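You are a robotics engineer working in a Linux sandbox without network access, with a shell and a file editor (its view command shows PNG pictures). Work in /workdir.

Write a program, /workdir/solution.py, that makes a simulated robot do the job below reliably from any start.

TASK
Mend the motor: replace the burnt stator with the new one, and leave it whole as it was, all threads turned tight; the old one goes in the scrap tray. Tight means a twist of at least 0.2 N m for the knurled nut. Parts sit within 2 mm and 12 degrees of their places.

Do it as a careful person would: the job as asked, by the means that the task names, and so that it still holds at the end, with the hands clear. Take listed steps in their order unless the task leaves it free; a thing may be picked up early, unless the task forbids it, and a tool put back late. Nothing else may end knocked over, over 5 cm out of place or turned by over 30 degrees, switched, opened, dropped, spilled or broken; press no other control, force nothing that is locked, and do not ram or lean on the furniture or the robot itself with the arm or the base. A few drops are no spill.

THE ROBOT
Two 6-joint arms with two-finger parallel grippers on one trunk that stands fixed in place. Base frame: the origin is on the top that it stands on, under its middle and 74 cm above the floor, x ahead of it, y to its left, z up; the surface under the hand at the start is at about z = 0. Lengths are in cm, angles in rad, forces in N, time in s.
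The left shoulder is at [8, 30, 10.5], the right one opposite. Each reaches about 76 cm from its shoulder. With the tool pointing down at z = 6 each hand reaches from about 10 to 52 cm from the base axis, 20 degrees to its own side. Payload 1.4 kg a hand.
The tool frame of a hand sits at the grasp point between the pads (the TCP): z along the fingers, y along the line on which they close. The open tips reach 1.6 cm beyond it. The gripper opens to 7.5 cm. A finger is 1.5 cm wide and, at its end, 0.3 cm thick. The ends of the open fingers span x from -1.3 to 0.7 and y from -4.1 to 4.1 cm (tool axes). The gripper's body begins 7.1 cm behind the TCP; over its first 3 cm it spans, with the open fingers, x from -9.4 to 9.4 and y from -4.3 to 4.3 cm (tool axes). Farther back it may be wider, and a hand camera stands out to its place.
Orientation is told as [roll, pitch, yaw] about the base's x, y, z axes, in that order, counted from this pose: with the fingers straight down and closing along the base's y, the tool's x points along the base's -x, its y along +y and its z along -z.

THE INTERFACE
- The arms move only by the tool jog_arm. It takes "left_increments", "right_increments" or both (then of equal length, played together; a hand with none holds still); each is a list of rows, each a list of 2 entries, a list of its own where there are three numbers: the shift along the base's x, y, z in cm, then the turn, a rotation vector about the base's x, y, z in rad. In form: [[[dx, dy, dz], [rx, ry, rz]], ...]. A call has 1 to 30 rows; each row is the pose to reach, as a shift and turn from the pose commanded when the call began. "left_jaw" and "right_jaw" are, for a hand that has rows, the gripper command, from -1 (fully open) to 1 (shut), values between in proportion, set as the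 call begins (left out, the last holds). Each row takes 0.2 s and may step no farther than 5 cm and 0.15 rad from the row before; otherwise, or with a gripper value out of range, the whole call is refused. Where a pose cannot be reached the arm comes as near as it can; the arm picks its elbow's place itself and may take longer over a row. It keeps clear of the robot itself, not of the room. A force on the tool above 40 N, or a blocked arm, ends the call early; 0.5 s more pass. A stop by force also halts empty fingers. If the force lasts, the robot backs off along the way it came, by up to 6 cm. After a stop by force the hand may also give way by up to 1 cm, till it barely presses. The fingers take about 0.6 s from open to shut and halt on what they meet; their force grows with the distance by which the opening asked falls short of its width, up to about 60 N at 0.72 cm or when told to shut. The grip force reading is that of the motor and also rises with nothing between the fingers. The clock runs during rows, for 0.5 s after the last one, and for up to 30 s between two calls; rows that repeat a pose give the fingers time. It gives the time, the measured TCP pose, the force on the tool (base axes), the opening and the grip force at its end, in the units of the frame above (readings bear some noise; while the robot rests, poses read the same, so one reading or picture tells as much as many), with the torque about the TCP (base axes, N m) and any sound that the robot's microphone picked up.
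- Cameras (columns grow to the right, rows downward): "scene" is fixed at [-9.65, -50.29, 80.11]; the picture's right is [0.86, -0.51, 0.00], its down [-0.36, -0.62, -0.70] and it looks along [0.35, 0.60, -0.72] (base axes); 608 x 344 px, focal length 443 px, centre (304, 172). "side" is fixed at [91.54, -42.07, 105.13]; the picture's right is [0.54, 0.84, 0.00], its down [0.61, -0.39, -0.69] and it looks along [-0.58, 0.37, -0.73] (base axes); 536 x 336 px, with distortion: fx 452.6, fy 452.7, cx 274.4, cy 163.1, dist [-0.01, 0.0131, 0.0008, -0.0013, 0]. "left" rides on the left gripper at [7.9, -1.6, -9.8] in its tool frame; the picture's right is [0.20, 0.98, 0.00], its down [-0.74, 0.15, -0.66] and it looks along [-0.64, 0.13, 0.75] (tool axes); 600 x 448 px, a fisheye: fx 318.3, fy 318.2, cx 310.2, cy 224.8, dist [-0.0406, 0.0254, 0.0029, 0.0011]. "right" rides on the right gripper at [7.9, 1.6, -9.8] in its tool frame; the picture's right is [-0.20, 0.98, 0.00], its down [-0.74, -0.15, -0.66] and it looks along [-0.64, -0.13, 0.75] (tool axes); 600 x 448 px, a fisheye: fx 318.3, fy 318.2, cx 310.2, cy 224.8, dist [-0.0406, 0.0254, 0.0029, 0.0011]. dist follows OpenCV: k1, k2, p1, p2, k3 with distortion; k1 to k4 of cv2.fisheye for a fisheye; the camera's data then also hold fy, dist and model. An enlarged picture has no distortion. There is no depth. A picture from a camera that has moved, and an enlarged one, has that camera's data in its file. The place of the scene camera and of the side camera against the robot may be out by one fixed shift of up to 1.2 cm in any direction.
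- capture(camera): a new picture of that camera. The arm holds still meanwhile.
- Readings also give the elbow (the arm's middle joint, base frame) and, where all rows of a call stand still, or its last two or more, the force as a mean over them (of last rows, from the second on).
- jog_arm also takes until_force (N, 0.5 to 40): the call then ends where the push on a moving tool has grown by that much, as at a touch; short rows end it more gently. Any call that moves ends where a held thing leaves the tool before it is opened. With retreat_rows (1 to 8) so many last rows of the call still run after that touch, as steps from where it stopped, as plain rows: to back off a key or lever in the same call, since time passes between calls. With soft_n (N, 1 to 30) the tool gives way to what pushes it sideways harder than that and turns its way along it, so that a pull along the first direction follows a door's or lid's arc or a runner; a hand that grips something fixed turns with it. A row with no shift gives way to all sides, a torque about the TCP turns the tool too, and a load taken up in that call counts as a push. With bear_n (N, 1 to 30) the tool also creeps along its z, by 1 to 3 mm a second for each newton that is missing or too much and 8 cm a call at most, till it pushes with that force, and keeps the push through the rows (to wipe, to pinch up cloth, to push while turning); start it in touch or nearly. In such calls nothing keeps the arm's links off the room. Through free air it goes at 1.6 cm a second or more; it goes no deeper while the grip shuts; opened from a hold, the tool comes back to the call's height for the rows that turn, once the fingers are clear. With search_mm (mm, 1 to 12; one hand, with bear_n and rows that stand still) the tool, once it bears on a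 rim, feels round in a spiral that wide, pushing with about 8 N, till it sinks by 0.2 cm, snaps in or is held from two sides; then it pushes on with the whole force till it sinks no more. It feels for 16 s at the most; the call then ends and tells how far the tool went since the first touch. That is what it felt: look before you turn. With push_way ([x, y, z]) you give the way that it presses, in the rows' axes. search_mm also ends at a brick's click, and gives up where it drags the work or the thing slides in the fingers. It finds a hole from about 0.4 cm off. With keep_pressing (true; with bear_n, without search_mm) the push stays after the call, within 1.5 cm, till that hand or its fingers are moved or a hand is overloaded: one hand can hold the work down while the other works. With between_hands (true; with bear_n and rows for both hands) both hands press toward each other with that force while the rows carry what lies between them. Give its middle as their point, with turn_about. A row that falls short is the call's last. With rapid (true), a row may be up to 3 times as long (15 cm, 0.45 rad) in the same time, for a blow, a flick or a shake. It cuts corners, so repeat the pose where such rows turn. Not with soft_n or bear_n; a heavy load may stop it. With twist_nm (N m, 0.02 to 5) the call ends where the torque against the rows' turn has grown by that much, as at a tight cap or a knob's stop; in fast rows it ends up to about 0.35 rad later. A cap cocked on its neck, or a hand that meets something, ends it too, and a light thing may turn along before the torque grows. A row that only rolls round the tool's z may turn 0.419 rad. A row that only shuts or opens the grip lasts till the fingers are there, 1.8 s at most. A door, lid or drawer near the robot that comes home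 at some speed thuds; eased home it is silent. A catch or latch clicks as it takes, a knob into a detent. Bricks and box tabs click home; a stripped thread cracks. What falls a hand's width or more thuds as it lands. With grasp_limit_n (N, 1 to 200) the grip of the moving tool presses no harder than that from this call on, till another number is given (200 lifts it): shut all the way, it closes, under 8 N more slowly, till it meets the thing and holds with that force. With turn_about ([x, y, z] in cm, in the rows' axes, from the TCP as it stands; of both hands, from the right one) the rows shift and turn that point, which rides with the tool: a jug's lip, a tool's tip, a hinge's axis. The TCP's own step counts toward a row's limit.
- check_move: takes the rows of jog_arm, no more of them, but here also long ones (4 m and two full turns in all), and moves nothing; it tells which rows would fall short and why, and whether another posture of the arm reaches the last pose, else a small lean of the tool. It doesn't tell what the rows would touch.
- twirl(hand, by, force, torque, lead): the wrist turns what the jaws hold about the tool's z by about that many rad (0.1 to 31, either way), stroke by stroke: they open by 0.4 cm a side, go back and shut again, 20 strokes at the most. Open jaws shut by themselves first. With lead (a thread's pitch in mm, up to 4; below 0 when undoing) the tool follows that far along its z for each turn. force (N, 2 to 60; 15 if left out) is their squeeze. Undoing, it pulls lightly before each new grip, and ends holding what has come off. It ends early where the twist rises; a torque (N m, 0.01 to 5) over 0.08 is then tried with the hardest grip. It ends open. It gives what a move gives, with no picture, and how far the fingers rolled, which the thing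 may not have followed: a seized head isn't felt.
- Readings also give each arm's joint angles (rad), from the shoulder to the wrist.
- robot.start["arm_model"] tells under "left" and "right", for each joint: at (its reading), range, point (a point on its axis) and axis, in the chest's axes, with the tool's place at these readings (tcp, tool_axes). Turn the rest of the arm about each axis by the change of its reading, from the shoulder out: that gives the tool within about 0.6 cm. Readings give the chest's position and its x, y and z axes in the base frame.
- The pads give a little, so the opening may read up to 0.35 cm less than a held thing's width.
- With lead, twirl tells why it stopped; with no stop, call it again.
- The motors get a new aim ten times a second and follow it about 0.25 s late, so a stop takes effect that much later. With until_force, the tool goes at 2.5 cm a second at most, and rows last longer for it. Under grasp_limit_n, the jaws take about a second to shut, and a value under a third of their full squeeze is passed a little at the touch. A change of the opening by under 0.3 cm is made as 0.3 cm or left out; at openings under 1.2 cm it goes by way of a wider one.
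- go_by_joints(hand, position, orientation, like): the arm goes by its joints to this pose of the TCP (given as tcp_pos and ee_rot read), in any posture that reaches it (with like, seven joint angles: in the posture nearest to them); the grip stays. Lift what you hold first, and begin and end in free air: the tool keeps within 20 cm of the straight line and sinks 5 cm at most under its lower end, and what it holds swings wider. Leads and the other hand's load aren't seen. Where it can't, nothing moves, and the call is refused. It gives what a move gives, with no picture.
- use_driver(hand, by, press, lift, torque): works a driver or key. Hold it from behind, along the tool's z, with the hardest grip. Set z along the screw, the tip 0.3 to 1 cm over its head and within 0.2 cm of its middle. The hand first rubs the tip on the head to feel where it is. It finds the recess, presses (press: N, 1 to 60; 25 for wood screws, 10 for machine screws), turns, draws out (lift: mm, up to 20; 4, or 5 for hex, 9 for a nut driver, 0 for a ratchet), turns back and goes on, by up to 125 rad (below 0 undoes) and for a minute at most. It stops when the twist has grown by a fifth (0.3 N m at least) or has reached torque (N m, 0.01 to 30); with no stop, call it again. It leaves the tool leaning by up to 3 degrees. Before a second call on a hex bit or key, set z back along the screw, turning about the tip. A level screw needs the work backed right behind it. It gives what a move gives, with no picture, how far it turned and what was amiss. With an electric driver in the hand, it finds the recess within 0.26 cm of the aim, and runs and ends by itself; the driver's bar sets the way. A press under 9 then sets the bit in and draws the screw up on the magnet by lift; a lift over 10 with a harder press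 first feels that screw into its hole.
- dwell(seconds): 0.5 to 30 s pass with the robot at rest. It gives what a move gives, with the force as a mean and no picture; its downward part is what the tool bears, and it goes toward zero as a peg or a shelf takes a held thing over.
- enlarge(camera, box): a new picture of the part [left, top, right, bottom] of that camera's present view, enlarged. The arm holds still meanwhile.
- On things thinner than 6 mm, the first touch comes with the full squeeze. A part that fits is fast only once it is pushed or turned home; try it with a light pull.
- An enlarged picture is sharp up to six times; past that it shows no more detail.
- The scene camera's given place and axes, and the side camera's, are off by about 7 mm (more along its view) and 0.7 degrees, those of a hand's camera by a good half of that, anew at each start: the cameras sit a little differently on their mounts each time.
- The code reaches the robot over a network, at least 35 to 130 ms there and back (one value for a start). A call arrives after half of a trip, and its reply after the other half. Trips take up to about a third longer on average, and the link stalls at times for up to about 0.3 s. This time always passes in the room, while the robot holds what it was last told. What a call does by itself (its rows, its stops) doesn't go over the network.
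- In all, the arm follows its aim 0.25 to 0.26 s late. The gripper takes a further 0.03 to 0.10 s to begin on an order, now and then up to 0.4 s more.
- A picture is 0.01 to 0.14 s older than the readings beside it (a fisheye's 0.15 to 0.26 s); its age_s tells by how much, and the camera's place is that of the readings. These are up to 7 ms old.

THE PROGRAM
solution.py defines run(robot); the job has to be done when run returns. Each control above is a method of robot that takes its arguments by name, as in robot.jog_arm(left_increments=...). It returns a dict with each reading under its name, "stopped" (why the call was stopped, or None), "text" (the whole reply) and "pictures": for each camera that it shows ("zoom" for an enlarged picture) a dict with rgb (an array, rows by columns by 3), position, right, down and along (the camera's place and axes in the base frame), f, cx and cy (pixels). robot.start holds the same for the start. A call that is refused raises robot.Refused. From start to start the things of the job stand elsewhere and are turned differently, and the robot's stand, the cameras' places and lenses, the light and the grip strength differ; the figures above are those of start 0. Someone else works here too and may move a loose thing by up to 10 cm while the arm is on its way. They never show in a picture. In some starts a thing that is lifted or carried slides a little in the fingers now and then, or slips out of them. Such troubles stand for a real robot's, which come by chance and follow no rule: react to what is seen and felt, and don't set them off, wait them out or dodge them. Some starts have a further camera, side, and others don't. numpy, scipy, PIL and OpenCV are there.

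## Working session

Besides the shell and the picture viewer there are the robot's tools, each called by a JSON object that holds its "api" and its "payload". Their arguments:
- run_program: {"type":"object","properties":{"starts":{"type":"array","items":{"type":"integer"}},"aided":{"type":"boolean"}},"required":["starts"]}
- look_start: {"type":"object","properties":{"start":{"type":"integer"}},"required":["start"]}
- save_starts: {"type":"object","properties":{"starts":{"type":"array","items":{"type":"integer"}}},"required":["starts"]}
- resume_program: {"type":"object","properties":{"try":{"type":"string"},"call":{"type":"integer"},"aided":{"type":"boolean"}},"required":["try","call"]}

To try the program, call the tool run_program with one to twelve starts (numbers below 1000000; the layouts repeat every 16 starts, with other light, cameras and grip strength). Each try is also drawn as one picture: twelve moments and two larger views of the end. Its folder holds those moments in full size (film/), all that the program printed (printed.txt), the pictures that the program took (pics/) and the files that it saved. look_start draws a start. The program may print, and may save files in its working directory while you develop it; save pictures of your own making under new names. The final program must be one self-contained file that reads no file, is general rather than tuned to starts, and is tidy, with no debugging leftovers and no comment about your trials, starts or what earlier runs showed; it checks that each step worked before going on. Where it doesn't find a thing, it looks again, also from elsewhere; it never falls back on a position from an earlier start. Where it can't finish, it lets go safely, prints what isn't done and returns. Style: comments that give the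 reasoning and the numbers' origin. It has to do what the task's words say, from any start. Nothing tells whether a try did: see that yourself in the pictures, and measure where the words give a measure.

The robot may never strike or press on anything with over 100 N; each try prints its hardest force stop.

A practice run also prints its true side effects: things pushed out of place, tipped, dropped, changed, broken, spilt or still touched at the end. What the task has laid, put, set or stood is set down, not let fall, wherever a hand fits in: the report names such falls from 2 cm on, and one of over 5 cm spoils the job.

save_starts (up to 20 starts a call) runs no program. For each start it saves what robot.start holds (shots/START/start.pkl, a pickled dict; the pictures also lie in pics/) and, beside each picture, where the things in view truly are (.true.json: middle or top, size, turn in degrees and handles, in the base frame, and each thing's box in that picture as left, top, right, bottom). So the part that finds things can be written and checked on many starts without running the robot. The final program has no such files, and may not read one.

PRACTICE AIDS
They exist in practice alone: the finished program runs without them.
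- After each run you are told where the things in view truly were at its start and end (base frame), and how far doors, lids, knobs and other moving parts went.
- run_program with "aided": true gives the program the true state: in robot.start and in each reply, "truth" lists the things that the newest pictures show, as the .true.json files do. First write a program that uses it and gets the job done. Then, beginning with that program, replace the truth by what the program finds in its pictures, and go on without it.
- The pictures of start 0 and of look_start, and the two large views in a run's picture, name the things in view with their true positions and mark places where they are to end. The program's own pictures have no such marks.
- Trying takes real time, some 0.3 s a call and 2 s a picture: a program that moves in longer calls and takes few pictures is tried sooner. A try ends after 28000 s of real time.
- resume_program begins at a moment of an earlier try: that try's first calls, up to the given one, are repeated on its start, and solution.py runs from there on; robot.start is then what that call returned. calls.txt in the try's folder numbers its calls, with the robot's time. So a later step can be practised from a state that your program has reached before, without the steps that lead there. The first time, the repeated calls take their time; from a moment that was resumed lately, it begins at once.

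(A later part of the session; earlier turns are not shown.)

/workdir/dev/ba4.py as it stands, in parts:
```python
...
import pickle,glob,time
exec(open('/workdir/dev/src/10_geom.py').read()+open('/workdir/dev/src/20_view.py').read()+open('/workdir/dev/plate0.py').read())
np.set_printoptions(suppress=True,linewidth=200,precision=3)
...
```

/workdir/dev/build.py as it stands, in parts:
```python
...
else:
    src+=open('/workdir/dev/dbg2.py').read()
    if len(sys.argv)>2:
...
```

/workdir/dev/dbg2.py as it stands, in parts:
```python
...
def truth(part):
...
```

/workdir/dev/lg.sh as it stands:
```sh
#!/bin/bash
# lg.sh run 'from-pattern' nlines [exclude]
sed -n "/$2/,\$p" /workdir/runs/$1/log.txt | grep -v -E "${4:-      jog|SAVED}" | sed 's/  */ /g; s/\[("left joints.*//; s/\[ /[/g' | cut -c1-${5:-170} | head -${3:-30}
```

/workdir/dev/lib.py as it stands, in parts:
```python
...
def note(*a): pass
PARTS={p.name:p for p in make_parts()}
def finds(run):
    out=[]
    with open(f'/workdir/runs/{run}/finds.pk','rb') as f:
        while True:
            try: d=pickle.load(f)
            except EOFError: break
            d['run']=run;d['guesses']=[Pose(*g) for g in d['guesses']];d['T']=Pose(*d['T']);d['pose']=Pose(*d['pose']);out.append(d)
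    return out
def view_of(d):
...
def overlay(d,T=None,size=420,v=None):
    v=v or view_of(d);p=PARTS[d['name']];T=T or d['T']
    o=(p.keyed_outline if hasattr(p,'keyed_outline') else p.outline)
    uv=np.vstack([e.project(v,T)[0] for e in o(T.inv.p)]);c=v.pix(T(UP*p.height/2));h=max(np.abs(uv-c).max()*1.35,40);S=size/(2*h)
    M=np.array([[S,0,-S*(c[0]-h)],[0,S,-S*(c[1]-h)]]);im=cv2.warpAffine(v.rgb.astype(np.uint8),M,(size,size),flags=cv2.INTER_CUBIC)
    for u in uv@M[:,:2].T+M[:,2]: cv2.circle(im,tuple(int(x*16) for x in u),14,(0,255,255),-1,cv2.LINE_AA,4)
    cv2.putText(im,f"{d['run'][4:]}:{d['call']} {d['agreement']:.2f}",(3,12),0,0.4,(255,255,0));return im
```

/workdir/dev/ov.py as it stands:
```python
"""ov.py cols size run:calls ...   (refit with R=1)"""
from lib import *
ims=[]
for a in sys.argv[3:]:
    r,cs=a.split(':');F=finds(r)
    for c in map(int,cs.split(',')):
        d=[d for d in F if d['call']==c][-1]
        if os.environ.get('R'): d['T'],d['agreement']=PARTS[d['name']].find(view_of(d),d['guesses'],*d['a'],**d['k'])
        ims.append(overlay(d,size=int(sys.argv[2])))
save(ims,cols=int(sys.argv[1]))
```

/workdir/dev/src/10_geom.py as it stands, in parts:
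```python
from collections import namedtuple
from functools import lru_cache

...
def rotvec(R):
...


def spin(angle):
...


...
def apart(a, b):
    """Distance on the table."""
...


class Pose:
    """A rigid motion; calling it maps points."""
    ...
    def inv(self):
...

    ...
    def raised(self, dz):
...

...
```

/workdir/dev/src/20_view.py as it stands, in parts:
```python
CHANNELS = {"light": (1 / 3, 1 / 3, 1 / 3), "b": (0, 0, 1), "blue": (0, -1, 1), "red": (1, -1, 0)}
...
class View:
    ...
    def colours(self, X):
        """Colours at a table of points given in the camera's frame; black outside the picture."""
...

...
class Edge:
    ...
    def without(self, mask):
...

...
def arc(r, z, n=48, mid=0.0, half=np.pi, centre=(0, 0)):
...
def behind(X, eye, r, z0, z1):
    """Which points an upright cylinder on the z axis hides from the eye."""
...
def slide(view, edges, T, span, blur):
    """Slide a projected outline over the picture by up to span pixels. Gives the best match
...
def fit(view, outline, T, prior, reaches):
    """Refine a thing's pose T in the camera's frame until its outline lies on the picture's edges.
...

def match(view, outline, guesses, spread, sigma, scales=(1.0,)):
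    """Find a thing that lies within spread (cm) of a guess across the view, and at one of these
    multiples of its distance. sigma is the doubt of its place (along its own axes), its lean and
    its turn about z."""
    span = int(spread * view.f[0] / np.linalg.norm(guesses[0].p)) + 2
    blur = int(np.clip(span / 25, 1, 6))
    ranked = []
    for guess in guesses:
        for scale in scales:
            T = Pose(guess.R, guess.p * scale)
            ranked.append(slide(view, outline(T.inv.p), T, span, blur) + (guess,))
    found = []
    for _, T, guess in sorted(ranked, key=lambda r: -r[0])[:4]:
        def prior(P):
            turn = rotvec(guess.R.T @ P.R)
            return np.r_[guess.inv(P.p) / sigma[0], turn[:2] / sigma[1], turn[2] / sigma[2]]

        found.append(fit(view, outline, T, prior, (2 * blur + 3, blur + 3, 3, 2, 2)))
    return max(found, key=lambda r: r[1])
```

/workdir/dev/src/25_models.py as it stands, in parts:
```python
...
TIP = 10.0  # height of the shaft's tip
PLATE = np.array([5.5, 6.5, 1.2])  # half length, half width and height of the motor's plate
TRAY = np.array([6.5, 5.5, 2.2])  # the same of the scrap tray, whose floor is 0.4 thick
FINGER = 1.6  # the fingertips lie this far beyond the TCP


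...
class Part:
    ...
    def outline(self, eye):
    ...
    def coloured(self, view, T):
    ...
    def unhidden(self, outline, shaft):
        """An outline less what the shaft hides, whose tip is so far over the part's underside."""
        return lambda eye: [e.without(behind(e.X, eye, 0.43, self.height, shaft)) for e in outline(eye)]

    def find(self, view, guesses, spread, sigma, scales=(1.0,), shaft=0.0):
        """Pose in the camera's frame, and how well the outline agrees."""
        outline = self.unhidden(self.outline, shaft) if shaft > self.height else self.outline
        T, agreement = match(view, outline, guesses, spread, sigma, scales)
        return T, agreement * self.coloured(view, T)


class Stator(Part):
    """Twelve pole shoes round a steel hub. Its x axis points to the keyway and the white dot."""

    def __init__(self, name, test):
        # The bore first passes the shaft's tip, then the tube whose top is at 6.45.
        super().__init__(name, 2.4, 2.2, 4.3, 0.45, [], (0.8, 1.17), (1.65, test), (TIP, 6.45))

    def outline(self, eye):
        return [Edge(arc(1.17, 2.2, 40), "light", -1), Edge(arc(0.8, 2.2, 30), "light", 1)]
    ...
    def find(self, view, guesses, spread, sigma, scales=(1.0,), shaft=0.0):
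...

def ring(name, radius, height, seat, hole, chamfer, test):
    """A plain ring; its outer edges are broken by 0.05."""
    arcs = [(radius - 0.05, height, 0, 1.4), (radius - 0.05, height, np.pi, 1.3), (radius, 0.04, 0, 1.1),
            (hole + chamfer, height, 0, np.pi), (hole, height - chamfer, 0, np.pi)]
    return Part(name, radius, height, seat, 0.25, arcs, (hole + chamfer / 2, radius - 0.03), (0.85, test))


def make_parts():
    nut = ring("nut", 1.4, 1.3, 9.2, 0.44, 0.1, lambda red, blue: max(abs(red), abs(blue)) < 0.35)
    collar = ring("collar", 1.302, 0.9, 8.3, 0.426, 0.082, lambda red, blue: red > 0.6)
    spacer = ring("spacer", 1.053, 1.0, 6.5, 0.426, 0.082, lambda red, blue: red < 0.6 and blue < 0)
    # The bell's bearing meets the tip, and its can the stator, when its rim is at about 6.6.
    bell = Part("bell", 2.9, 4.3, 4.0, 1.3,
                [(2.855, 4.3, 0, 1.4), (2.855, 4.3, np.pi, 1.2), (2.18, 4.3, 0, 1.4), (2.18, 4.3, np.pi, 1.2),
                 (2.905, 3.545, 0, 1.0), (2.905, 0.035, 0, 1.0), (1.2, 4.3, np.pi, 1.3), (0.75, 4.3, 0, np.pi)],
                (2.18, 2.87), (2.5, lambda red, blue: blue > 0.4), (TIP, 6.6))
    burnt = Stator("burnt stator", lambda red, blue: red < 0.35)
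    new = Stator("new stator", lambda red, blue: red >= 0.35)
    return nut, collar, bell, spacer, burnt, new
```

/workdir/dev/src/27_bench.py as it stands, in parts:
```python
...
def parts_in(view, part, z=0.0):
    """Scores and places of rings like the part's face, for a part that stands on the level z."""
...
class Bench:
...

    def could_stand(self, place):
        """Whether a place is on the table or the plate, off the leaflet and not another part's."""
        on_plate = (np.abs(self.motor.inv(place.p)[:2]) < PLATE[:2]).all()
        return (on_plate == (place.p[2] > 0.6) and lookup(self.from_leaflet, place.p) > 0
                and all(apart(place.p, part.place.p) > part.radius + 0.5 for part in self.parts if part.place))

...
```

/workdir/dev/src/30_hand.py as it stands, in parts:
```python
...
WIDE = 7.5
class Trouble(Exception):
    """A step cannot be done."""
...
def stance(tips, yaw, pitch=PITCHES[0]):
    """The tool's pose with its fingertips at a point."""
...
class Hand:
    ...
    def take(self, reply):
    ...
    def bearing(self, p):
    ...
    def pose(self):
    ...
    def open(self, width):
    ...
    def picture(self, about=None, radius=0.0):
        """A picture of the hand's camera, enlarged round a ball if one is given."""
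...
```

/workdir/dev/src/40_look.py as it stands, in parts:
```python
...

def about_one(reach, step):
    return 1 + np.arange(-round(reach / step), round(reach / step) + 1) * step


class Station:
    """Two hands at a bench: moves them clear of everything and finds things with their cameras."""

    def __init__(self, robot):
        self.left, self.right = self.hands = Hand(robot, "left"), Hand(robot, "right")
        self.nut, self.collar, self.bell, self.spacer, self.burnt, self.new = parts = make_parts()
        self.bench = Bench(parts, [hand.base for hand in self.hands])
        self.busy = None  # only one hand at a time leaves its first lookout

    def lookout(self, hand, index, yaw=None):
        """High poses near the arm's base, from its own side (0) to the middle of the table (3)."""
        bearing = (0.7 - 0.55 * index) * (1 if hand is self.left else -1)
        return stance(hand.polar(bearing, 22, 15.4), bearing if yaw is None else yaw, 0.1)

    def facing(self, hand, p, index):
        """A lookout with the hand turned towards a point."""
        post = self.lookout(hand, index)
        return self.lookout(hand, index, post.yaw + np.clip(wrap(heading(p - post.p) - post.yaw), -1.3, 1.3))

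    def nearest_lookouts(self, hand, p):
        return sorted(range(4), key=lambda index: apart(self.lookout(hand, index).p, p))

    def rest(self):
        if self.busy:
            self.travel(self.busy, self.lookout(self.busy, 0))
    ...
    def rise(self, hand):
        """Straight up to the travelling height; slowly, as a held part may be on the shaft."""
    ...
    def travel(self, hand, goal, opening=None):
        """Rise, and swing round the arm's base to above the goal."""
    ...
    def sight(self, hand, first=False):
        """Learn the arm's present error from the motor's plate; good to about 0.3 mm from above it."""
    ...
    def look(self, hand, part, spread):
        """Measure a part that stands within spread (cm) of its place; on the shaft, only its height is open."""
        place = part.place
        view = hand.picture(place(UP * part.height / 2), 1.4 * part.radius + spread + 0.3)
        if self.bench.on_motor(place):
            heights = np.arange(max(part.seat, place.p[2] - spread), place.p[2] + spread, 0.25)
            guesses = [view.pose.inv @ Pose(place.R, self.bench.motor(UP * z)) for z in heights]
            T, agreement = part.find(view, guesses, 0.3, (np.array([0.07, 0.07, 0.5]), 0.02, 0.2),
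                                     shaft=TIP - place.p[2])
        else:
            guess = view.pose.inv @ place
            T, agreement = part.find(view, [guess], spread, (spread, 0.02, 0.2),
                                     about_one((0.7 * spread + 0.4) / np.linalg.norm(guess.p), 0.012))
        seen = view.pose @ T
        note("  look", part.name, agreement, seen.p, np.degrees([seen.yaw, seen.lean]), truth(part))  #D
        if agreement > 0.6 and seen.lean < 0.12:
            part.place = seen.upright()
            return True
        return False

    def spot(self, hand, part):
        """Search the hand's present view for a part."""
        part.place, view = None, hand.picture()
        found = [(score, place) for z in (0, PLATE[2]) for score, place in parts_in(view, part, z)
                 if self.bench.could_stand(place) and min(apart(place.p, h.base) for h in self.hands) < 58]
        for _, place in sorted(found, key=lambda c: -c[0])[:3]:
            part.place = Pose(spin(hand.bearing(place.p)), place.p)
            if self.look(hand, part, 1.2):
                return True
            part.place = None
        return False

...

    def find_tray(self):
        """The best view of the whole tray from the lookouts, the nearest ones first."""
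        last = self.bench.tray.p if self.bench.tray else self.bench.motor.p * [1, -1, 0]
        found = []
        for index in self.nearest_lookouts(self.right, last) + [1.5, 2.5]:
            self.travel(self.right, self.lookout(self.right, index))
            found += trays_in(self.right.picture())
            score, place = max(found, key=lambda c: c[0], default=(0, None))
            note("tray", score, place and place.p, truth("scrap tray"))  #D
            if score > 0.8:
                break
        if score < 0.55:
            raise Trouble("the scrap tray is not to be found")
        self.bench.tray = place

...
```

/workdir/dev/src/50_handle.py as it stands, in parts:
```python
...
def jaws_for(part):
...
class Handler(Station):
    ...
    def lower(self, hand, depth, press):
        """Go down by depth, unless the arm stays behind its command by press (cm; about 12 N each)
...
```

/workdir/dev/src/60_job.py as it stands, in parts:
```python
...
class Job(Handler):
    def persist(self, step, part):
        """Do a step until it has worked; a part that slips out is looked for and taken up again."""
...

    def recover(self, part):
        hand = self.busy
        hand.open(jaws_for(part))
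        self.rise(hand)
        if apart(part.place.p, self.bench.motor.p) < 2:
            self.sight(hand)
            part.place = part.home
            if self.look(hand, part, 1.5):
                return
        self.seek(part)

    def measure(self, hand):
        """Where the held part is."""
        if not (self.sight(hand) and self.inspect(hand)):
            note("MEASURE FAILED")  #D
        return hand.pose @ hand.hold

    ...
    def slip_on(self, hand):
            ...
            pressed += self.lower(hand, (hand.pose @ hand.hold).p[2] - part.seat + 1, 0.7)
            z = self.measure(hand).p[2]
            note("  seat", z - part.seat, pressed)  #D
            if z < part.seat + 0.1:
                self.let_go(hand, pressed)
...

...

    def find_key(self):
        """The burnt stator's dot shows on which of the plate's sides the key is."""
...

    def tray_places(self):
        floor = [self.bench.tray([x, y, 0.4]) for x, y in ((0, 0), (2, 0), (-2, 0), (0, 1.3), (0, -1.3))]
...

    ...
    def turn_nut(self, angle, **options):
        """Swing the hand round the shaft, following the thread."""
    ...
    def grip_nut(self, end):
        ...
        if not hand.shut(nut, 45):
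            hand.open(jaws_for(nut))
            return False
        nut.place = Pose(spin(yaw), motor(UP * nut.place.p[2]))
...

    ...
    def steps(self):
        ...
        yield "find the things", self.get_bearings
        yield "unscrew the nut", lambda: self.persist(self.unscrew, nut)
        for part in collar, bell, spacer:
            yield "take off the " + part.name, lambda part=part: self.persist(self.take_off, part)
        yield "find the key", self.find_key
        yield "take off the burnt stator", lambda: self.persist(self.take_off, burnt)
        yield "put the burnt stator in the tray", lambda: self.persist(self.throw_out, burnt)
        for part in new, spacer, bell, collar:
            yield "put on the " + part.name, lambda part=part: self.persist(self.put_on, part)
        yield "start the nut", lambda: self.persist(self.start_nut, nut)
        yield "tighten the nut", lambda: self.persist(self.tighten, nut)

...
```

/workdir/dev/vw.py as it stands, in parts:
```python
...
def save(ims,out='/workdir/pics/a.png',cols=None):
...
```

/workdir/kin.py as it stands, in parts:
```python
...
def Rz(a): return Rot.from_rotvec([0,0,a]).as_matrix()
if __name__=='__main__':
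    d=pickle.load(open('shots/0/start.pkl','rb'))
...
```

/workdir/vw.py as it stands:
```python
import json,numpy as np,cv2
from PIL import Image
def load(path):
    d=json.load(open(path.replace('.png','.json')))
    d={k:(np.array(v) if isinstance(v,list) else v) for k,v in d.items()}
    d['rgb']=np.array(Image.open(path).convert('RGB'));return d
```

View /workdir/pics/a.png

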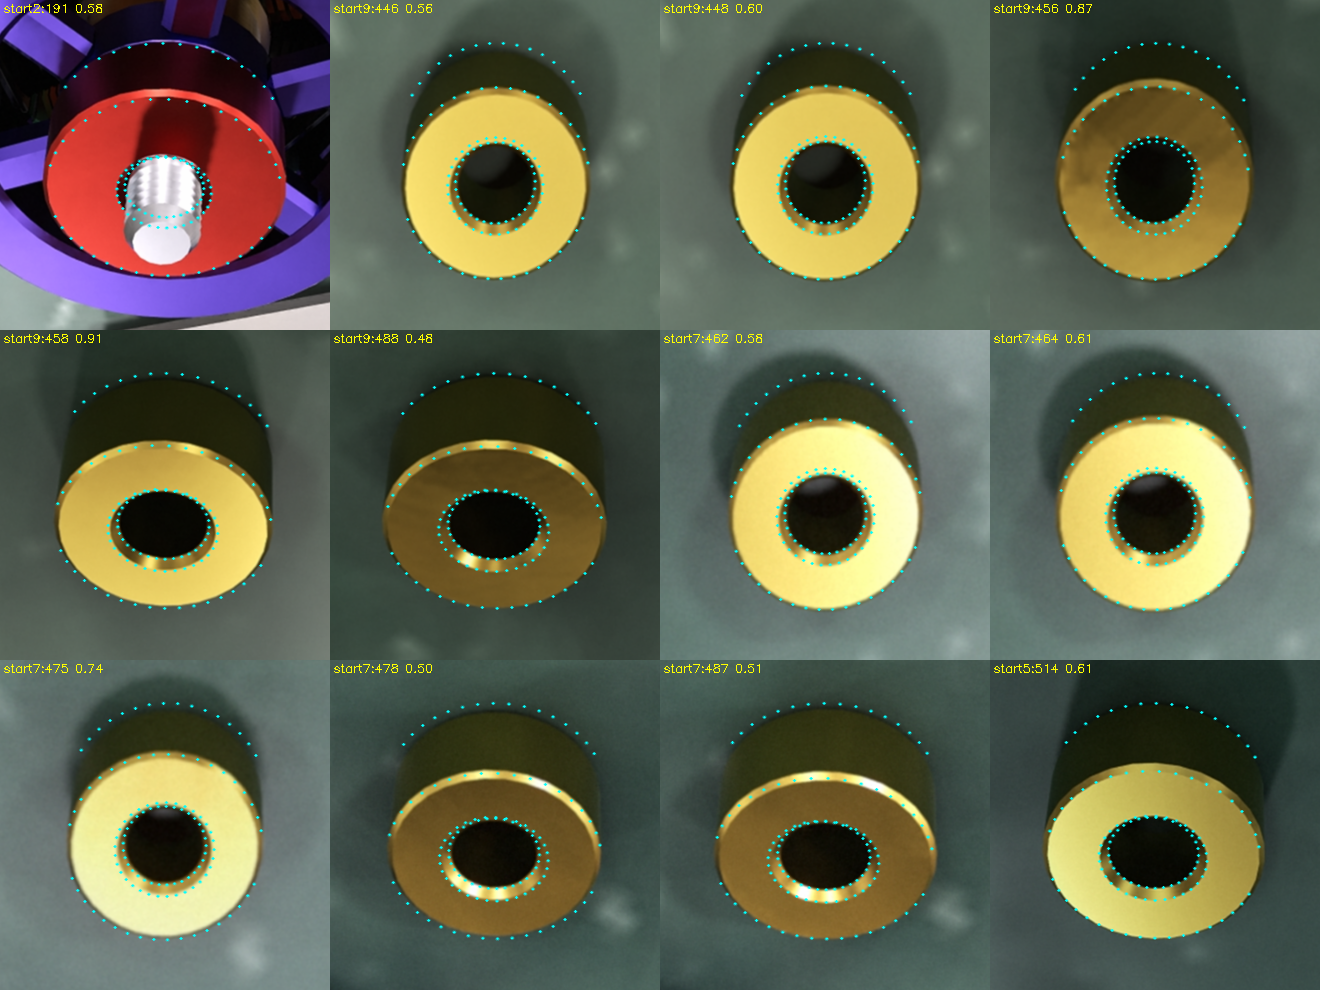

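```bash
cd /workdir; cat > dev/ev.py <<'EOF'
"""ev.py names runs...  : refit all recorded finds"""
from lib import *
import multiprocessing as mp
def label(d,P):
    m=re.findall(r'[-\d.]+',d['truth'])
    if not m: return None
    t=np.array(list(map(float,m[:3])));g=(d['pose']@d['guesses'][0]).p
    return t,apart(g,t)<(d['a'][0]+1.3) and abs(g[2]-t[2])<2
def one(d):
    v=view_of(d);t0=time.time();T,a=PARTS[d['name']].find(v,d['guesses'],*d['a'],**d['k']);return (T.R,T.p),a,time.time()-t0
if __name__=='__main__':
    runs=[os.path.basename(r) for a in sys.argv[2:] for r in sorted(glob.glob('/workdir/runs/'+a))]
    F=[d for r in runs for d in finds(r) if any(n in d['name'] for n in sys.argv[1].split(','))]
    step=int(os.environ.get('S',1));F=F[::step]
    cv2.setNumThreads(1)
    with mp.Pool(2) as p: R=p.map(one,F)
    G={}
    for d,(T,a,dt) in zip(F,R):
        T=Pose(*T);l=label(d,None)
        kind='false' if not l or not l[1] else 'held' if np.ndim(d['a'][1][0])==0 and d['a'][1][1]==0.06 else 'shaft' if np.ndim(d['a'][1][0]) else 'table'
        z=lambda T:(d['pose']@T).p[2]-l[0][2] if l else 0
        G.setdefault((d['name'],kind),[]).append((d['agreement'],a,z(d['T']),z(T),dt,d['call'],int(d['run'].split('start')[1])))
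    for k in sorted(G):
        A=np.array(G[k]);q=lambda c:np.percentile(A[:,c],[0,10,50,90,100])
        print(k,len(A),'t%.2f'%A[:,4].mean());print('   old',q(0),'' if k[1]=='false' else q(2));print('   new',q(1),'' if k[1]=='false' else q(3))
        o=np.argsort(-A[:,1] if k[1]=='false' else A[:,1])[:3];print('   worst',[f'{A[i,6]:.0f}:{A[i,5]:.0f}' for i in o],'' if k[1]=='false' else [f'{A[i,6]:.0f}:{A[i,5]:.0f}' for i in np.argsort(-abs(A[:,3]))[:3]])
EOF
python3 - <<'EOF'
def sub(f,a,b,n=1):
    s=open(f).read();assert s.count(a)>=1,(f,a);open(f,'w').write(s.replace(a,b,n))
f='/workdir/dev/src/25_models.py'
sub(f,'''    arcs = [(radius - 0.05, height, 0, 1.4), (radius - 0.05, height, np.pi, 1.3), (radius, 0.04, 0, 1.1),
            (hole + chamfer, height, 0, np.pi), (hole, height - chamfer, 0, np.pi)]
''','''    arcs = [(radius - 0.05, height, 0, np.pi), (radius, height - 0.05, 0, 1.9), (radius, 0.04, 0, 1.1),
            (hole + chamfer, height, 0, np.pi), (hole, height - chamfer, 0, np.pi)]
''')
sub(f,'''        T, agreement = match(view, outline, guesses, spread, sigma, scales)
        return T, agreement * self.coloured(view, T)''','''        T, agreement = match(view, outline, guesses, spread, sigma, scales, fine=True)
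        return T, agreement * self.coloured(view, T)''')
f='/workdir/dev/src/20_view.py'
s=open(f).read();a=s.index("def match(")
s=s[:a]+'''def about_one(reach, step):
    return 1 + np.arange(-round(reach / step), round(reach / step) + 1) * step


def match(view, outline, guesses, spread, sigma, scales=(1.0,), fine=False):
    """Find a thing that lies within spread (cm) of a guess across the view, and at one of these
    multiples of its distance. sigma is the doubt of its place (along its own axes), its lean and
    its turn about z."""
    def refined(starts, span, blur, reaches):
        ranked = [slide(view, outline(T.inv.p), T, span, blur) + (guess,) for T, guess in starts]
        found = []
        for _, T, guess in sorted(ranked, key=lambda r: -r[0])[:4]:
            def prior(P):
                turn = rotvec(guess.R.T @ P.R)
                return np.r_[guess.inv(P.p) / sigma[0], turn[:2] / sigma[1], turn[2] / sigma[2]]

            found.append(fit(view, outline, T, prior, reaches) + (guess,))
        return max(found, key=lambda r: r[1])

    span = int(spread * view.f[0] / np.linalg.norm(guesses[0].p)) + 2
    blur = int(np.clip(span / 25, 1, 6))
    T, agreement, guess = refined([(Pose(g.R, g.p * scale), g) for g in guesses for scale in scales],
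                                  span, blur, (2 * blur + 3, blur + 3, 3, 2, 2))
    if fine:
        # One edge of a chamfer is easily taken for the other, which is an error of up to 6 % in size.
        T, agreement, _ = refined([(Pose(T.R, T.p * scale), guess) for scale in about_one(0.07, 0.01)], 8, 1, (3, 2, 2))
    return T, agreement
'''
open(f,'w').write(s)
sub('/workdir/dev/src/40_look.py','''def about_one(reach, step):
    return 1 + np.arange(-round(reach / step), round(reach / step) + 1) * step


''','')
EOF
cd dev; time python3 ev.py spacer,collar,nut '012*'
```

```text
('collar', 'false') 11 t0.21
   old [0.11 0.13 0.18 0.26 0.3 ] 
   new [0.12 0.14 0.17 0.23 0.27] 
   worst ['2:224', '2:197', '2:241'] 
('collar', 'held') 14 t0.20
   old [0.82 0.82 0.85 0.87 0.9 ] [-0.11 -0.02  0.04  0.1   0.13]
   new [0.77 0.77 0.8  0.83 0.85] [-0.11 -0.03  0.04  0.1   0.13]
   worst ['5:674', '5:671', '7:235'] ['7:204', '9:192', '5:674']
('collar', 'shaft') 9 t0.20
   old [0.58 0.77 0.86 0.88 0.88] [-0.08 -0.05 -0.01  0.09  0.11]
   new [0.67 0.75 0.85 0.9  0.9 ] [-0.1  -0.06 -0.01  0.08  0.1 ]
   worst ['2:191', '9:181', '5:195'] ['2:191', '7:194', '7:196']
('collar', 'table') 8 t0.26
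   old [0.7  0.8  0.9  0.94 0.97] [-0.08 -0.04  0.07  0.15  0.18]
   new [0.86 0.87 0.92 0.96 0.97] [-0.1  -0.08  0.01  0.12  0.17]
   worst ['5:654', '9:204', '7:227'] ['5:219', '9:204', '7:249']
('nut', 'held') 15 t0.20
   old [0.88 0.9  0.93 0.95 0.97] [-0.17 -0.09 -0.04  0.    0.  ]
   new [0.83 0.85 0.86 0.91 0.91] [-0.17 -0.08 -0.04  0.01  0.03]
   worst ['5:704', '5:178', '9:165'] ['7:176', '5:726', '9:165']
('nut', 'shaft') 61 t0.20
   old [0.69 0.82 0.93 0.96 0.97] [-0.07 -0.03  0.03  0.08  0.11]
   new [0.65 0.86 0.91 0.93 0.96] [-0.06 -0.03  0.03  0.08  0.13]
   worst ['7:132', '7:55', '7:65'] ['2:33', '5:848', '7:65']
('nut', 'table') 6 t0.26
   old [0.87 0.88 0.9  0.95 0.97] [-0.28 -0.2  -0.09 -0.06 -0.04]
   new [0.87 0.88 0.9  0.94 0.94] [-0.28 -0.22 -0.08  0.02  0.02]
   worst ['9:177', '5:695', '5:190'] ['5:692', '7:189', '9:177']
('spacer', 'false') 9 t0.23
   old [0.   0.   0.08 0.45 0.55] 
   new [0.   0.   0.01 0.32 0.47] 
   worst ['9:514', '7:497', '7:510'] 
('spacer', 'held') 20 t0.24
   old [0.86 0.87 0.89 0.93 0.95] [-0.18 -0.05  0.03  0.1   0.19]
   new [0.77 0.77 0.81 0.85 0.86] [-0.18 -0.05  0.03  0.1   0.19]
   worst ['9:466', '5:566', '9:463'] ['9:466', '5:523', '7:301']
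('spacer', 'shaft') 7 t0.20
   old [0.79 0.8  0.86 0.89 0.91] [-0.1  -0.    0.08  0.11  0.16]
   new [0.82 0.82 0.88 0.91 0.93] [-0.1  -0.    0.07  0.1   0.15]
   worst ['7:289', '9:243', '5:571'] ['7:289', '5:571', '7:285']
('spacer', 'table') 56 t0.25
   old [0.33 0.5  0.65 0.9  0.93] [-0.22 -0.13  0.29  0.78  0.98]
   new [0.33 0.83 0.91 0.94 0.98] [-0.25 -0.12  0.05  0.52  1.67]
   worst ['9:510', '7:473', '7:491'] ['9:510', '7:502', '7:473']
real	0m28.222s
user	0m51.053s
sys	0m2.124s
```

```bash
cd /workdir/dev; R=1 python3 ov.py 4 300 012_start9:510,514 012_start7:473,502,491,497,132,55; ./lg.sh 012_start9 "^\[50[6-9]" 6;  ./lg.sh 012_start7 "^\[497" 6
```

```text
[506 587s] look spacer 0.80 [17.63 7.66 0.61] [-81.78 1.01] | true [17.7, 7.8] z0.00 y148.0 t0
[506 587s] PICK spacer left (2, 0.17) [17.63 7.66 0.61]
[510 592s] look spacer 0.53 [17.57 8.03 0.95] [-81.01 0.54] | true [17.7, 7.8] z0.00 y148.0 t0
[510 592s] SEEK spacer
[512 592s] look spacer 0.56 [17.86 7.98 0.44] [-59.4 1.68] | true [17.7, 7.8] z0.00 y148.0 t0
[513 592s] look spacer 0.08 [18.86 0.47 0.25] [-66.97 0.01] | true [17.7, 7.8] z0.00 y148.0 t0
[497 561s] look spacer 0.28 [18.97 54.06 0.13] [61.67 0.77] | true [26.9, 12.8] z0.00 y-120.0 t0
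[500 564s] look spacer 0.83 [26.32 12.27 -0.12] [-39.38 0.57] | true [26.9, 12.8] z0.00 y-120.0 t0
[500 564s] PICK spacer left (2, 0.17) [26.32 12.27 -0.12]
[502 568s] look spacer 0.81 [26.91 12.56 -0.16] [-38.5 0.5] | true [26.9, 12.8] z0.00 y-120.0 t0
[505 571s] look spacer 0.45 [26.54 12.29 0.24] [-39.12 1.43] | true [26.9, 12.8] z0.00 y-120.0 t0
[505 571s] SEEK spacer
```

View /workdir/pics/a.png

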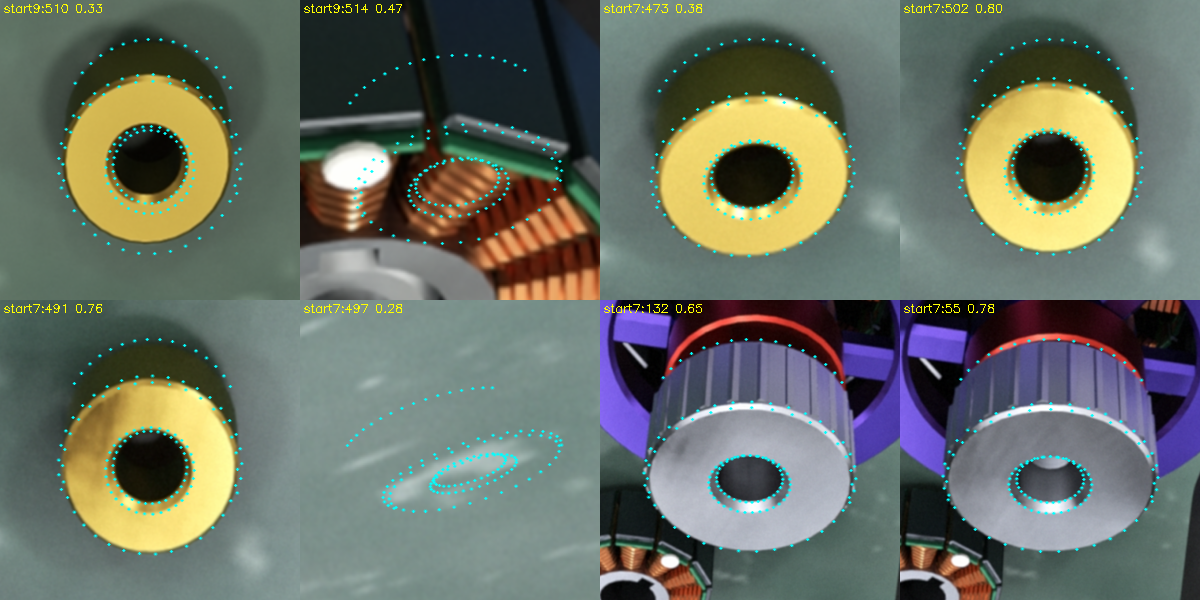

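```bash
cd /workdir/dev; python3 - <<'EOF'
def sub(f,a,b,n=1):
    s=open(f).read();assert s.count(a)>=1,(f,a);open(f,'w').write(s.replace(a,b,n))
f='/workdir/dev/src/20_view.py'
sub(f,'''        T, agreement, _ = refined([(Pose(T.R, T.p * scale), guess) for scale in about_one(0.07, 0.01)], 8, 1, (3, 2, 2))
''','''        # So all distances are tried round the one on this line of sight that suits the guess best.
        ray, aim = guess.R.T @ T.p / sigma[0], guess.R.T @ guess.p / sigma[0]
        scales = ray @ aim / (ray @ ray) * about_one(0.07, 0.01)
        middle = T(np.vstack([e.X for e in outline(T.inv.p)]).mean(0))
        starts = [(Pose(guess.R @ spin((guess.inv @ T).yaw), T.p + (scale - 1) * middle), guess) for scale in scales]
        T, agreement, _ = refined(starts, 12, 1, (3, 2, 2))
''')
f='/workdir/dev/src/40_look.py'
sub(f,'''            guess = view.pose.inv @ place
            T, agreement = part.find(view, [guess], spread, (spread, 0.02, 0.2),
                                     about_one((0.7 * spread + 0.4) / np.linalg.norm(guess.p), 0.012))
''','''            guess = view.pose.inv @ place.raised(self.bench.level(place.p) - place.p[2])
            T, agreement = part.find(view, [guess], spread, (np.array([spread, spread, 0.4]), 0.02, 0.2),
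                                     about_one(0.5 * spread / np.linalg.norm(guess.p), 0.02))
''')
f='/workdir/dev/src/27_bench.py'
sub(f,'''    def could_stand(self, place):
        """Whether a place is on the table or the plate, off the leaflet and not another part's."""
        on_plate = (np.abs(self.motor.inv(place.p)[:2]) < PLATE[:2]).all()
        return (on_plate == (place.p[2] > 0.6) and lookup''','''    def level(self, p):
        """The height of what a part would stand on: the plate, the tray's floor or the table."""
        for place, size, z in (self.motor, PLATE, PLATE[2]), (self.tray, TRAY, FLOOR):
            if place and (np.abs(place.inv(p)[:2]) < size[:2]).all():
                return z
        return 0.0

    def could_stand(self, place):
        """Whether a place is on what lies there, off the leaflet and not another part's."""
        return (abs(self.level(place.p) - place.p[2]) < 0.6 and lookup''')
sub('/workdir/dev/src/25_models.py','''TRAY = np.array([6.5, 5.5, 2.2])  # the same of the scrap tray, whose floor is 0.4 thick
''','''TRAY = np.array([6.5, 5.5, 2.2])  # the same of the scrap tray
FLOOR = 0.4  # height of the tray's floor
''')
sub('/workdir/dev/ev.py',"def one(d):\n","""def one(d):
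    if np.ndim(d['a'][1][0])==0 and d['a'][1][1]!=0.06:
        sp=d['a'][0];g=d['pose']@d['guesses'][0];g=d['pose'].inv@g.raised(-g.p[2]);d=dict(d,guesses=[g],a=(sp,(np.array([sp,sp,0.4]),0.02,0.2),about_one(0.5*sp/np.linalg.norm(g.p),0.02)))
""")
sub('/workdir/dev/ev.py',"'shaft' if np.ndim(d['a'][1][0]) else","'shaft' if np.ndim(d['a'][1][0]) and d['a'][1][0][0]<0.1 else")
EOF
time python3 ev.py spacer,collar,bell,stator '012*' | grep -v "^   old"
```

```text
('bell', 'held') 22 t0.24
   new [0.91 0.92 0.94 0.95 0.97] [-0.02  0.01  0.07  0.11  0.21]
   worst ['9:220', '5:617', '5:614'] ['5:239', '9:220', '5:598']
('bell', 'shaft') 7 t0.25
   new [0.87 0.9  0.94 0.97 0.98] [-0.03 -0.02  0.    0.03  0.07]
   worst ['5:647', '7:254', '9:211'] ['5:647', '5:226', '5:223']
('bell', 'table') 5 t0.22
   new [0.86 0.89 0.93 0.94 0.94] [-0.07 -0.04 -0.    0.13  0.2 ]
   worst ['7:280', '9:235', '5:577'] ['5:251', '7:280', '5:574']
('burnt stator', 'held') 13 t0.15
   new [0.93 0.94 0.97 0.97 0.97] [-0.2  -0.14  0.08  0.34  0.38]
   worst ['9:309', '7:334', '9:331'] ['9:286', '5:318', '9:309']
('burnt stator', 'shaft') 12 t0.16
   new [0.88 0.89 0.9  0.92 0.93] [-0.03  0.01  0.06  0.08  0.09]
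   worst ['5:306', '5:303', '5:292'] ['7:322', '7:319', '9:270']
('burnt stator', 'table') 15 t0.15
   new [0.5  0.75 0.84 0.89 0.91] [-0.21 -0.16  0.05  0.37  0.56]
   worst ['9:295', '5:334', '9:300'] ['9:295', '5:329', '7:345']
('collar', 'false') 11 t0.20
   new [0.09 0.13 0.17 0.24 0.25] 
   worst ['2:197', '2:224', '2:216'] 
('collar', 'held') 14 t0.21
   new [0.76 0.77 0.8  0.84 0.85] [-0.11 -0.03  0.04  0.1   0.13]
   worst ['5:674', '5:668', '7:235'] ['7:204', '9:192', '5:674']
('collar', 'shaft') 9 t0.21
   new [0.65 0.75 0.85 0.9  0.9 ] [-0.11 -0.06 -0.01  0.08  0.1 ]
   worst ['2:191', '9:181', '5:195'] ['2:191', '7:194', '7:196']
('collar', 'table') 8 t0.24
   new [0.84 0.86 0.93 0.96 0.96] [-0.08 -0.07  0.01  0.11  0.17]
   worst ['9:204', '5:654', '5:219'] ['5:219', '7:222', '7:249']
('new stator', 'false') 10 t0.14
   new [0.   0.   0.16 0.22 0.23] 
   worst ['5:30', '5:41', '5:35'] 
('new stator', 'held') 55 t0.15
   new [0.81 0.86 0.93 0.98 0.98] [-0.08 -0.02  0.04  0.09  0.28]
   worst ['7:430', '7:427', '7:436'] ['9:370', '7:403', '5:419']
('new stator', 'shaft') 3 t0.15
   new [0.78 0.8  0.88 0.88 0.88] [-0.05 -0.03  0.02  0.04  0.05]
   worst ['7:459', '5:488', '9:443'] ['7:459', '5:488', '9:443']
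('new stator', 'table') 13 t0.14
   new [0.72 0.79 0.83 0.91 0.95] [-0.29 -0.23  0.1   0.21  0.25]
   worst ['9:40', '9:358', '5:376'] ['2:28', '7:395', '5:44']
('spacer', 'false') 9 t0.20
   new [0.   0.01 0.08 0.43 0.48] 
   worst ['9:450', '9:514', '7:497'] 
('spacer', 'held') 20 t0.25
   new [0.77 0.77 0.81 0.85 0.86] [-0.18 -0.06  0.03  0.09  0.19]
   worst ['9:466', '5:566', '9:463'] ['9:466', '5:523', '7:301']
('spacer', 'shaft') 7 t0.20
   new [0.82 0.82 0.88 0.92 0.93] [-0.1  -0.01  0.07  0.11  0.15]
   worst ['9:243', '7:289', '5:571'] ['7:289', '5:571', '5:259']
('spacer', 'table') 56 t0.23
   new [0.83 0.85 0.91 0.94 0.98] [-0.25 -0.1   0.03  0.17  0.31]
   worst ['5:282', '5:505', '7:473'] ['7:473', '5:514', '9:503']
real	0m33.311s
user	0m59.995s
sys	0m2.425s
```

```bash
cd /workdir/dev; R=1 python3 - <<'EOF'
from lib import *
ims=[]
for r,c in (('012_start9',295),('012_start5',334),('012_start5',329)):
    d=[d for d in finds(r) if d['call']==c][-1];ims.append(overlay(d,size=330))
for r,c in (('012_start5',574),('012_start5',647),('012_start5',589)):
    d=[d for d in finds(r) if d['call']==c][-1];ims.append(overlay(d,size=330))
    v=view_of(d)
    for rr,z in((1.7,4.2),(1.7,4.0)):
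        col=v.colours(d['T'](arc(rr,z,180)[0][None]))[0];x=col[:,2]-col[:,1];F=np.fft.rfft(x);print(c,rr,z,np.abs(F[3:9]).round(),np.degrees(np.angle(F[5:7]))/[5,6],d['truth'],np.degrees((d['pose']@d['T']).yaw))
save(ims,cols=3)
EOF
```

```text
574 1.7 4.2 [ 168.  509.  875. 3757.  528.  438.] [32.32 26.19] | true [24.1, 16.3] z0.05 y-55.0 t0 -149.86016255302485
574 1.7 4.0 [ 247.  520.  422. 3852.  621.  515.] [-31.45  26.63] | true [24.1, 16.3] z0.05 y-55.0 t0 -149.86016255302485
647 1.7 4.2 [ 448.  902.  565. 2320. 1175.  273.] [14.26 21.97] | true [36.0, 18.0] z4.05 y-83.0 t0 178.4313198875727
647 1.7 4.0 [ 419.  917.  494. 2663.  389.  387.] [-6.46 21.67] | true [36.0, 18.0] z4.05 y-83.0 t0 178.4313198875727
589 1.7 4.2 [ 795. 1176. 1185. 2621.  849.  324.] [15.07 24.1 ] | true [35.8, 18.0] z11.25 y-83.0 t0 -179.65049631990976
589 1.7 4.0 [1215.  933. 1183. 2932.  802.  328.] [-4.45 21.98] | true [35.8, 18.0] z11.25 y-83.0 t0 -179.65049631990976
```

View /workdir/pics/a.png

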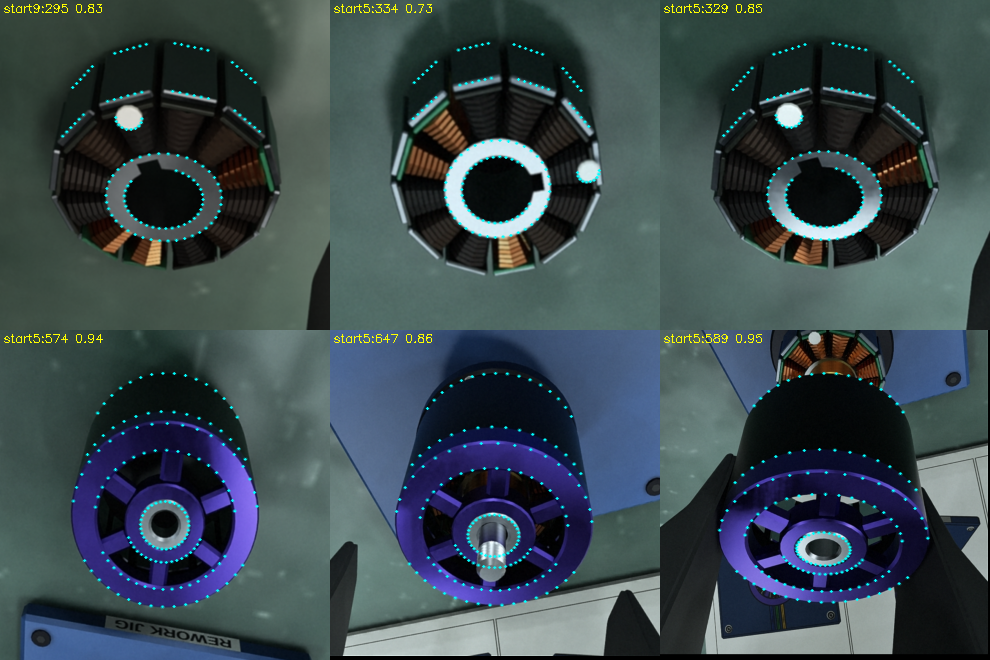

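```bash
cd /workdir/dev; cat > ed.py <<'EOF'
def sub(f,a,b):
    import glob
    f=f if '/' in f else glob.glob('/workdir/dev/src/'+f+'*')[0]
    s=open(f).read();assert s.count(a)==1,(f,s.count(a),a);open(f,'w').write(s.replace(a,b))
def between(f,a,b,new):
    import glob
    f=f if '/' in f else glob.glob('/workdir/dev/src/'+f+'*')[0]
    s=open(f).read();assert s.count(a)==1,(f,s.count(a),a);i=s.index(a);j=s.index(b,i+1) if b else len(s);open(f,'w').write(s[:i]+new+s[j:])
EOF
python3 - <<'EOF'
from ed import *
between('25','    def find(self, view, guesses, spread, sigma, scales=(1.0,), shaft=0.0):\n        """Pose','class Stator','''    def turn(self, view, T):
        """By how much it is turned against this pose; a plain ring does not show that."""
        return 0.0

    def find(self, view, guesses, spread, sigma, scales=(1.0,), shaft=0.0):
        """Pose in the camera's frame, and how well the outline agrees."""
        T, agreement = match(view, self.unhidden(self.outline, shaft), guesses, spread, sigma, scales, fine=True)
        T = T @ Pose(spin(-(guesses[0].inv @ T).yaw))
        return T @ Pose(spin(self.turn(view, T))), agreement * self.coloured(view, T)


class Bell(Part):
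    """A can with six spokes. Its x axis points between two of them."""

    def __init__(self):
        arcs = [(2.855, 4.3, 0, 1.4), (2.855, 4.3, np.pi, 1.2), (2.18, 4.3, 0, 1.4), (2.18, 4.3, np.pi, 1.2),
                (2.905, 3.545, 0, 1.0), (2.905, 0.035, 0, 1.0), (1.2, 4.3, np.pi, 1.3), (0.75, 4.3, 0, np.pi)]
        # Its bearing meets the shaft's tip, and its can the stator, when its rim is at about 6.6.
        super().__init__("bell", 2.9, 4.3, 4.0, 1.3, arcs, (2.18, 2.87), (2.5, lambda red, blue: blue > 0.4),
                         (TIP, 6.6))

    def turn(self, view, T):
        X = arc(1.7, 4.1, 180)[0]
        purple = view.colours(T(X[None]))[0] @ CHANNELS["blue"]
        return np.angle(-purple @ np.exp(6j * np.arctan2(X[:, 1], X[:, 0]))) / 6


''')
sub('25','''        return lambda eye: [e.without(behind(e.X, eye, 0.43, self.height, shaft)) for e in outline(eye)]
''','''        if shaft < self.height:
            return outline
        return lambda eye: [e.without(behind(e.X, eye, 0.43, self.height, shaft)) for e in outline(eye)]
''')
between('25','''    def find(self, view, guesses, spread, sigma, scales=(1.0,), shaft=0.0):
        T, agreement = super()''','def ring(','''    def turn(self, view, T):
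        """The key's side is where the dot is white all over and the hub, at the keyway, is dark."""
        dot = view.colours(T(np.array([arc(2.045, 2.19, 180, np.pi, centre=c)[0] for c in arc(0.14, 0, 6)[0]])))
        keyway = view.colours(T(arc(0.93, 2.2, 180, np.pi)[0][None]))[0].mean(1)
        return ((np.sort(dot.min(2), axis=0)[:3].mean(0) - 0.5 * keyway).argmax() + 0.5) * np.pi / 90

    def find(self, view, guesses, spread, sigma, scales=(1.0,), shaft=0.0):
        first, agreement = super().find(view, guesses, spread, sigma, scales, shaft)

        def prior(P):
            return np.r_[first.inv(P.p) / np.minimum(sigma[0], 0.3),
                         rotvec(first.R.T @ P.R) / [sigma[1], sigma[1], 0.1]]

        T, keyed = fit(view, self.unhidden(self.keyed_outline, shaft), first, prior, (6, 4, 3, 2, 2))
        return T, min(agreement, keyed)


''')
between('25',"    # The bell's bearing meets",'    burnt = Stator','')
sub('25','return nut, collar, bell, spacer, burnt, new','return nut, collar, Bell(), spacer, burnt, new')
sub('40','if agreement > 0.6 and seen.lean < 0.12:','if agreement > 0.56 and seen.lean < 0.12:')
between('40','    def spot(','    def find_tray(','''    def spot(self, hand, part, R):
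        """Search the hand's present view for a part, which was last turned by R."""
        part.place, view = None, hand.picture()
        found = [(score, place) for z in (0, PLATE[2]) for score, place in parts_in(view, part, z)
                 if self.bench.could_stand(place) and min(apart(place.p, h.base) for h in self.hands) < 58]
        for _, place in sorted(found, key=lambda c: -c[0])[:3]:
            part.place = Pose(R, place.p)
            if self.look(hand, part, 1.2):
                return True
            part.place = None
        return False

    def look_on_shaft(self, part, R):
        """Look from up to three sides whether a part is on the shaft."""
        hand, motor = self.left, self.bench.motor
        for turn in (0, 0.7, -0.7):
            self.travel(hand, stance(motor.p, hand.bearing(motor.p) + turn), WIDE)
            self.sight(hand)
            part.place = Pose(R, part.home.p)
            if self.look(hand, part, 1.5):
                return True
        part.place = None
        return False

    def seek(self, part):
        """Find a part whose place is not known, or which is not there any more."""
        motor = self.bench.motor
        last, part.place = part.place or Pose(None, motor.p * [1, 0.5, 0]), None
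        note("SEEK", part.name)  #D
        self.rise(self.busy)
        if apart(last.p, motor.p) < 2 and self.look_on_shaft(part, last.R) or self.spot(self.busy, part, last.R):
            return
        for between in (0, 0.5):
            for hand in sorted(self.hands, key=lambda hand: apart(hand.base, last.p) - 10 * (hand is self.left)):
                for index in self.nearest_lookouts(hand, last.p):
                    self.travel(hand, self.lookout(hand, index + between), WIDE)
                    if self.spot(hand, part, last.R):
                        return
        raise Trouble("the %s is not to be found" % part.name)

''')
between('60','    def recover(','    def measure(','''    def recover(self, part):
        self.busy.open(jaws_for(part))
        self.seek(part)

''')
between('60','    def find_key(','    def tray_places(','''    def note_turn(self, part, successor):
        """See how a part is turned on the shaft; the one that goes there later has to be turned alike."""
        if not self.look_on_shaft(part, part.home.R):
            raise Trouble("the %s is not to be seen" % part.name)
        part.home = successor.home = Pose(part.place.R, part.home.p)

''')
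sub('60','''        for part in collar, bell, spacer:
            yield "take off the " + part.name, lambda part=part: self.persist(self.take_off, part)
        yield "find the key", self.find_key
        yield "take off the burnt stator", lambda: self.persist(self.take_off, burnt)
''','''        for part, successor in (collar, None), (bell, bell), (spacer, None), (burnt, new):
            if successor:
                yield "see how the %s is turned" % part.name, partial(self.note_turn, part, successor)
            yield "take off the " + part.name, partial(self.persist, self.take_off, part)
''')
sub('60','lambda: self.persist(self.unscrew, nut)','partial(self.persist, self.unscrew, nut)')
sub('60','lambda: self.persist(self.throw_out, burnt)','partial(self.persist, self.throw_out, burnt)')
sub('60','lambda part=part: self.persist(self.put_on, part)','partial(self.persist, self.put_on, part)')
sub('60','lambda: self.persist(self.start_nut, nut)','partial(self.persist, self.start_nut, nut)')
sub('60','lambda: self.persist(self.tighten, nut)','partial(self.persist, self.tighten, nut)')
sub('10','from functools import lru_cache','from functools import lru_cache, partial')
sub('60','''            z = self.measure(hand).p[2]
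            note("  seat", z - part.seat, pressed)  #D
''','''            z = self.measure(hand).p[2]
            note("  seat", part.name, (hand.pose @ hand.hold).p - part.home.p, pressed)  #D
''')
sub('60','''            hand.open(jaws_for(nut))
            if stopped and nut.place''','''            if stopped: probe(self)  #D
            hand.open(jaws_for(nut))
            if stopped and nut.place''')
open('/workdir/dev/dbg2.py','a').write('''

def probe(job):
    h=job.left;h.picture();note('PROBE',truth(job.nut))
    for i in range(10):
        job.turn_nut(-0.04);r=h.robot.dwell(seconds=0.5);h.take(r)
        note('PROBE',i,np.degrees(h.pose.yaw),r['left_wrist_torque'],r['left_force'],r['left_opening'],[l for l in (h.reply['text']+r['text']).splitlines() if 'sound' in l.lower() or 'heard' in l.lower()])
        if i%3==0: h.picture();note('PROBE',truth(job.nut))
    job.turn_nut(0.05)
''')
EOF
python3 - <<'EOF'
from lib import *
import ev
d=[d for d in finds('012_start9') if d['call']==295][-1]
(T,a,_)=ev.one(d);T=Pose(*T);print(a,(d['pose']@T).p,np.degrees((d['pose']@T).yaw),(d['pose']@d['T']).p,np.degrees((d['pose']@d['T']).yaw))
for c in (574,647,589):
    d=[d for d in finds('012_start5') if d['call']==c][-1];(T,a,_)=ev.one(d);print(a,np.degrees((d['pose']@Pose(*T)).yaw),d['truth'])
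EOF
python3 ev.py stator '012*' | grep -v "^   old"; cd ..; python3 dev/build.py dev
```

```text
0.5 [14.08 -0.18  0.56] 119.97670422513937 [14.08 -0.17  0.56] 119.969141794642
0.9419354838709677 -145.2980114154179 | true [24.1, 16.3] z0.05 y-55.0 t0
0.8741258741258742 -172.40855483140578 | true [36.0, 18.0] z4.05 y-83.0 t0
0.9548387096774194 -171.54601949561274 | true [35.8, 18.0] z11.25 y-83.0 t0
('burnt stator', 'held') 13 t0.15
   new [0.93 0.94 0.97 0.97 0.97] [-0.19 -0.14  0.08  0.34  0.38]
   worst ['9:309', '7:334', '9:331'] ['9:286', '5:318', '9:309']
('burnt stator', 'shaft') 12 t0.15
   new [0.88 0.89 0.9  0.92 0.93] [-0.03  0.01  0.06  0.08  0.09]
   worst ['5:306', '5:303', '5:292'] ['7:322', '7:319', '9:270']
('burnt stator', 'table') 15 t0.15
   new [0.5  0.75 0.84 0.9  0.91] [-0.21 -0.16  0.05  0.37  0.56]
   worst ['9:295', '5:334', '9:300'] ['9:295', '5:329', '7:345']
('new stator', 'false') 10 t0.14
   new [0.   0.   0.16 0.21 0.21] 
   worst ['5:29', '5:41', '5:30'] 
('new stator', 'held') 55 t0.15
   new [0.81 0.86 0.93 0.97 0.98] [-0.08 -0.02  0.04  0.09  0.28]
   worst ['7:430', '7:427', '7:436'] ['9:370', '7:403', '5:419']
('new stator', 'shaft') 3 t0.16
   new [0.78 0.8  0.88 0.88 0.88] [-0.05 -0.03  0.02  0.04  0.05]
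   worst ['7:459', '5:488', '9:443'] ['7:459', '5:488', '9:443']
('new stator', 'table') 13 t0.14
   new [0.72 0.8  0.83 0.91 0.95] [-0.28 -0.23  0.1   0.21  0.26]
   worst ['9:40', '9:358', '5:376'] ['2:28', '7:395', '5:44']
1606 lines
```

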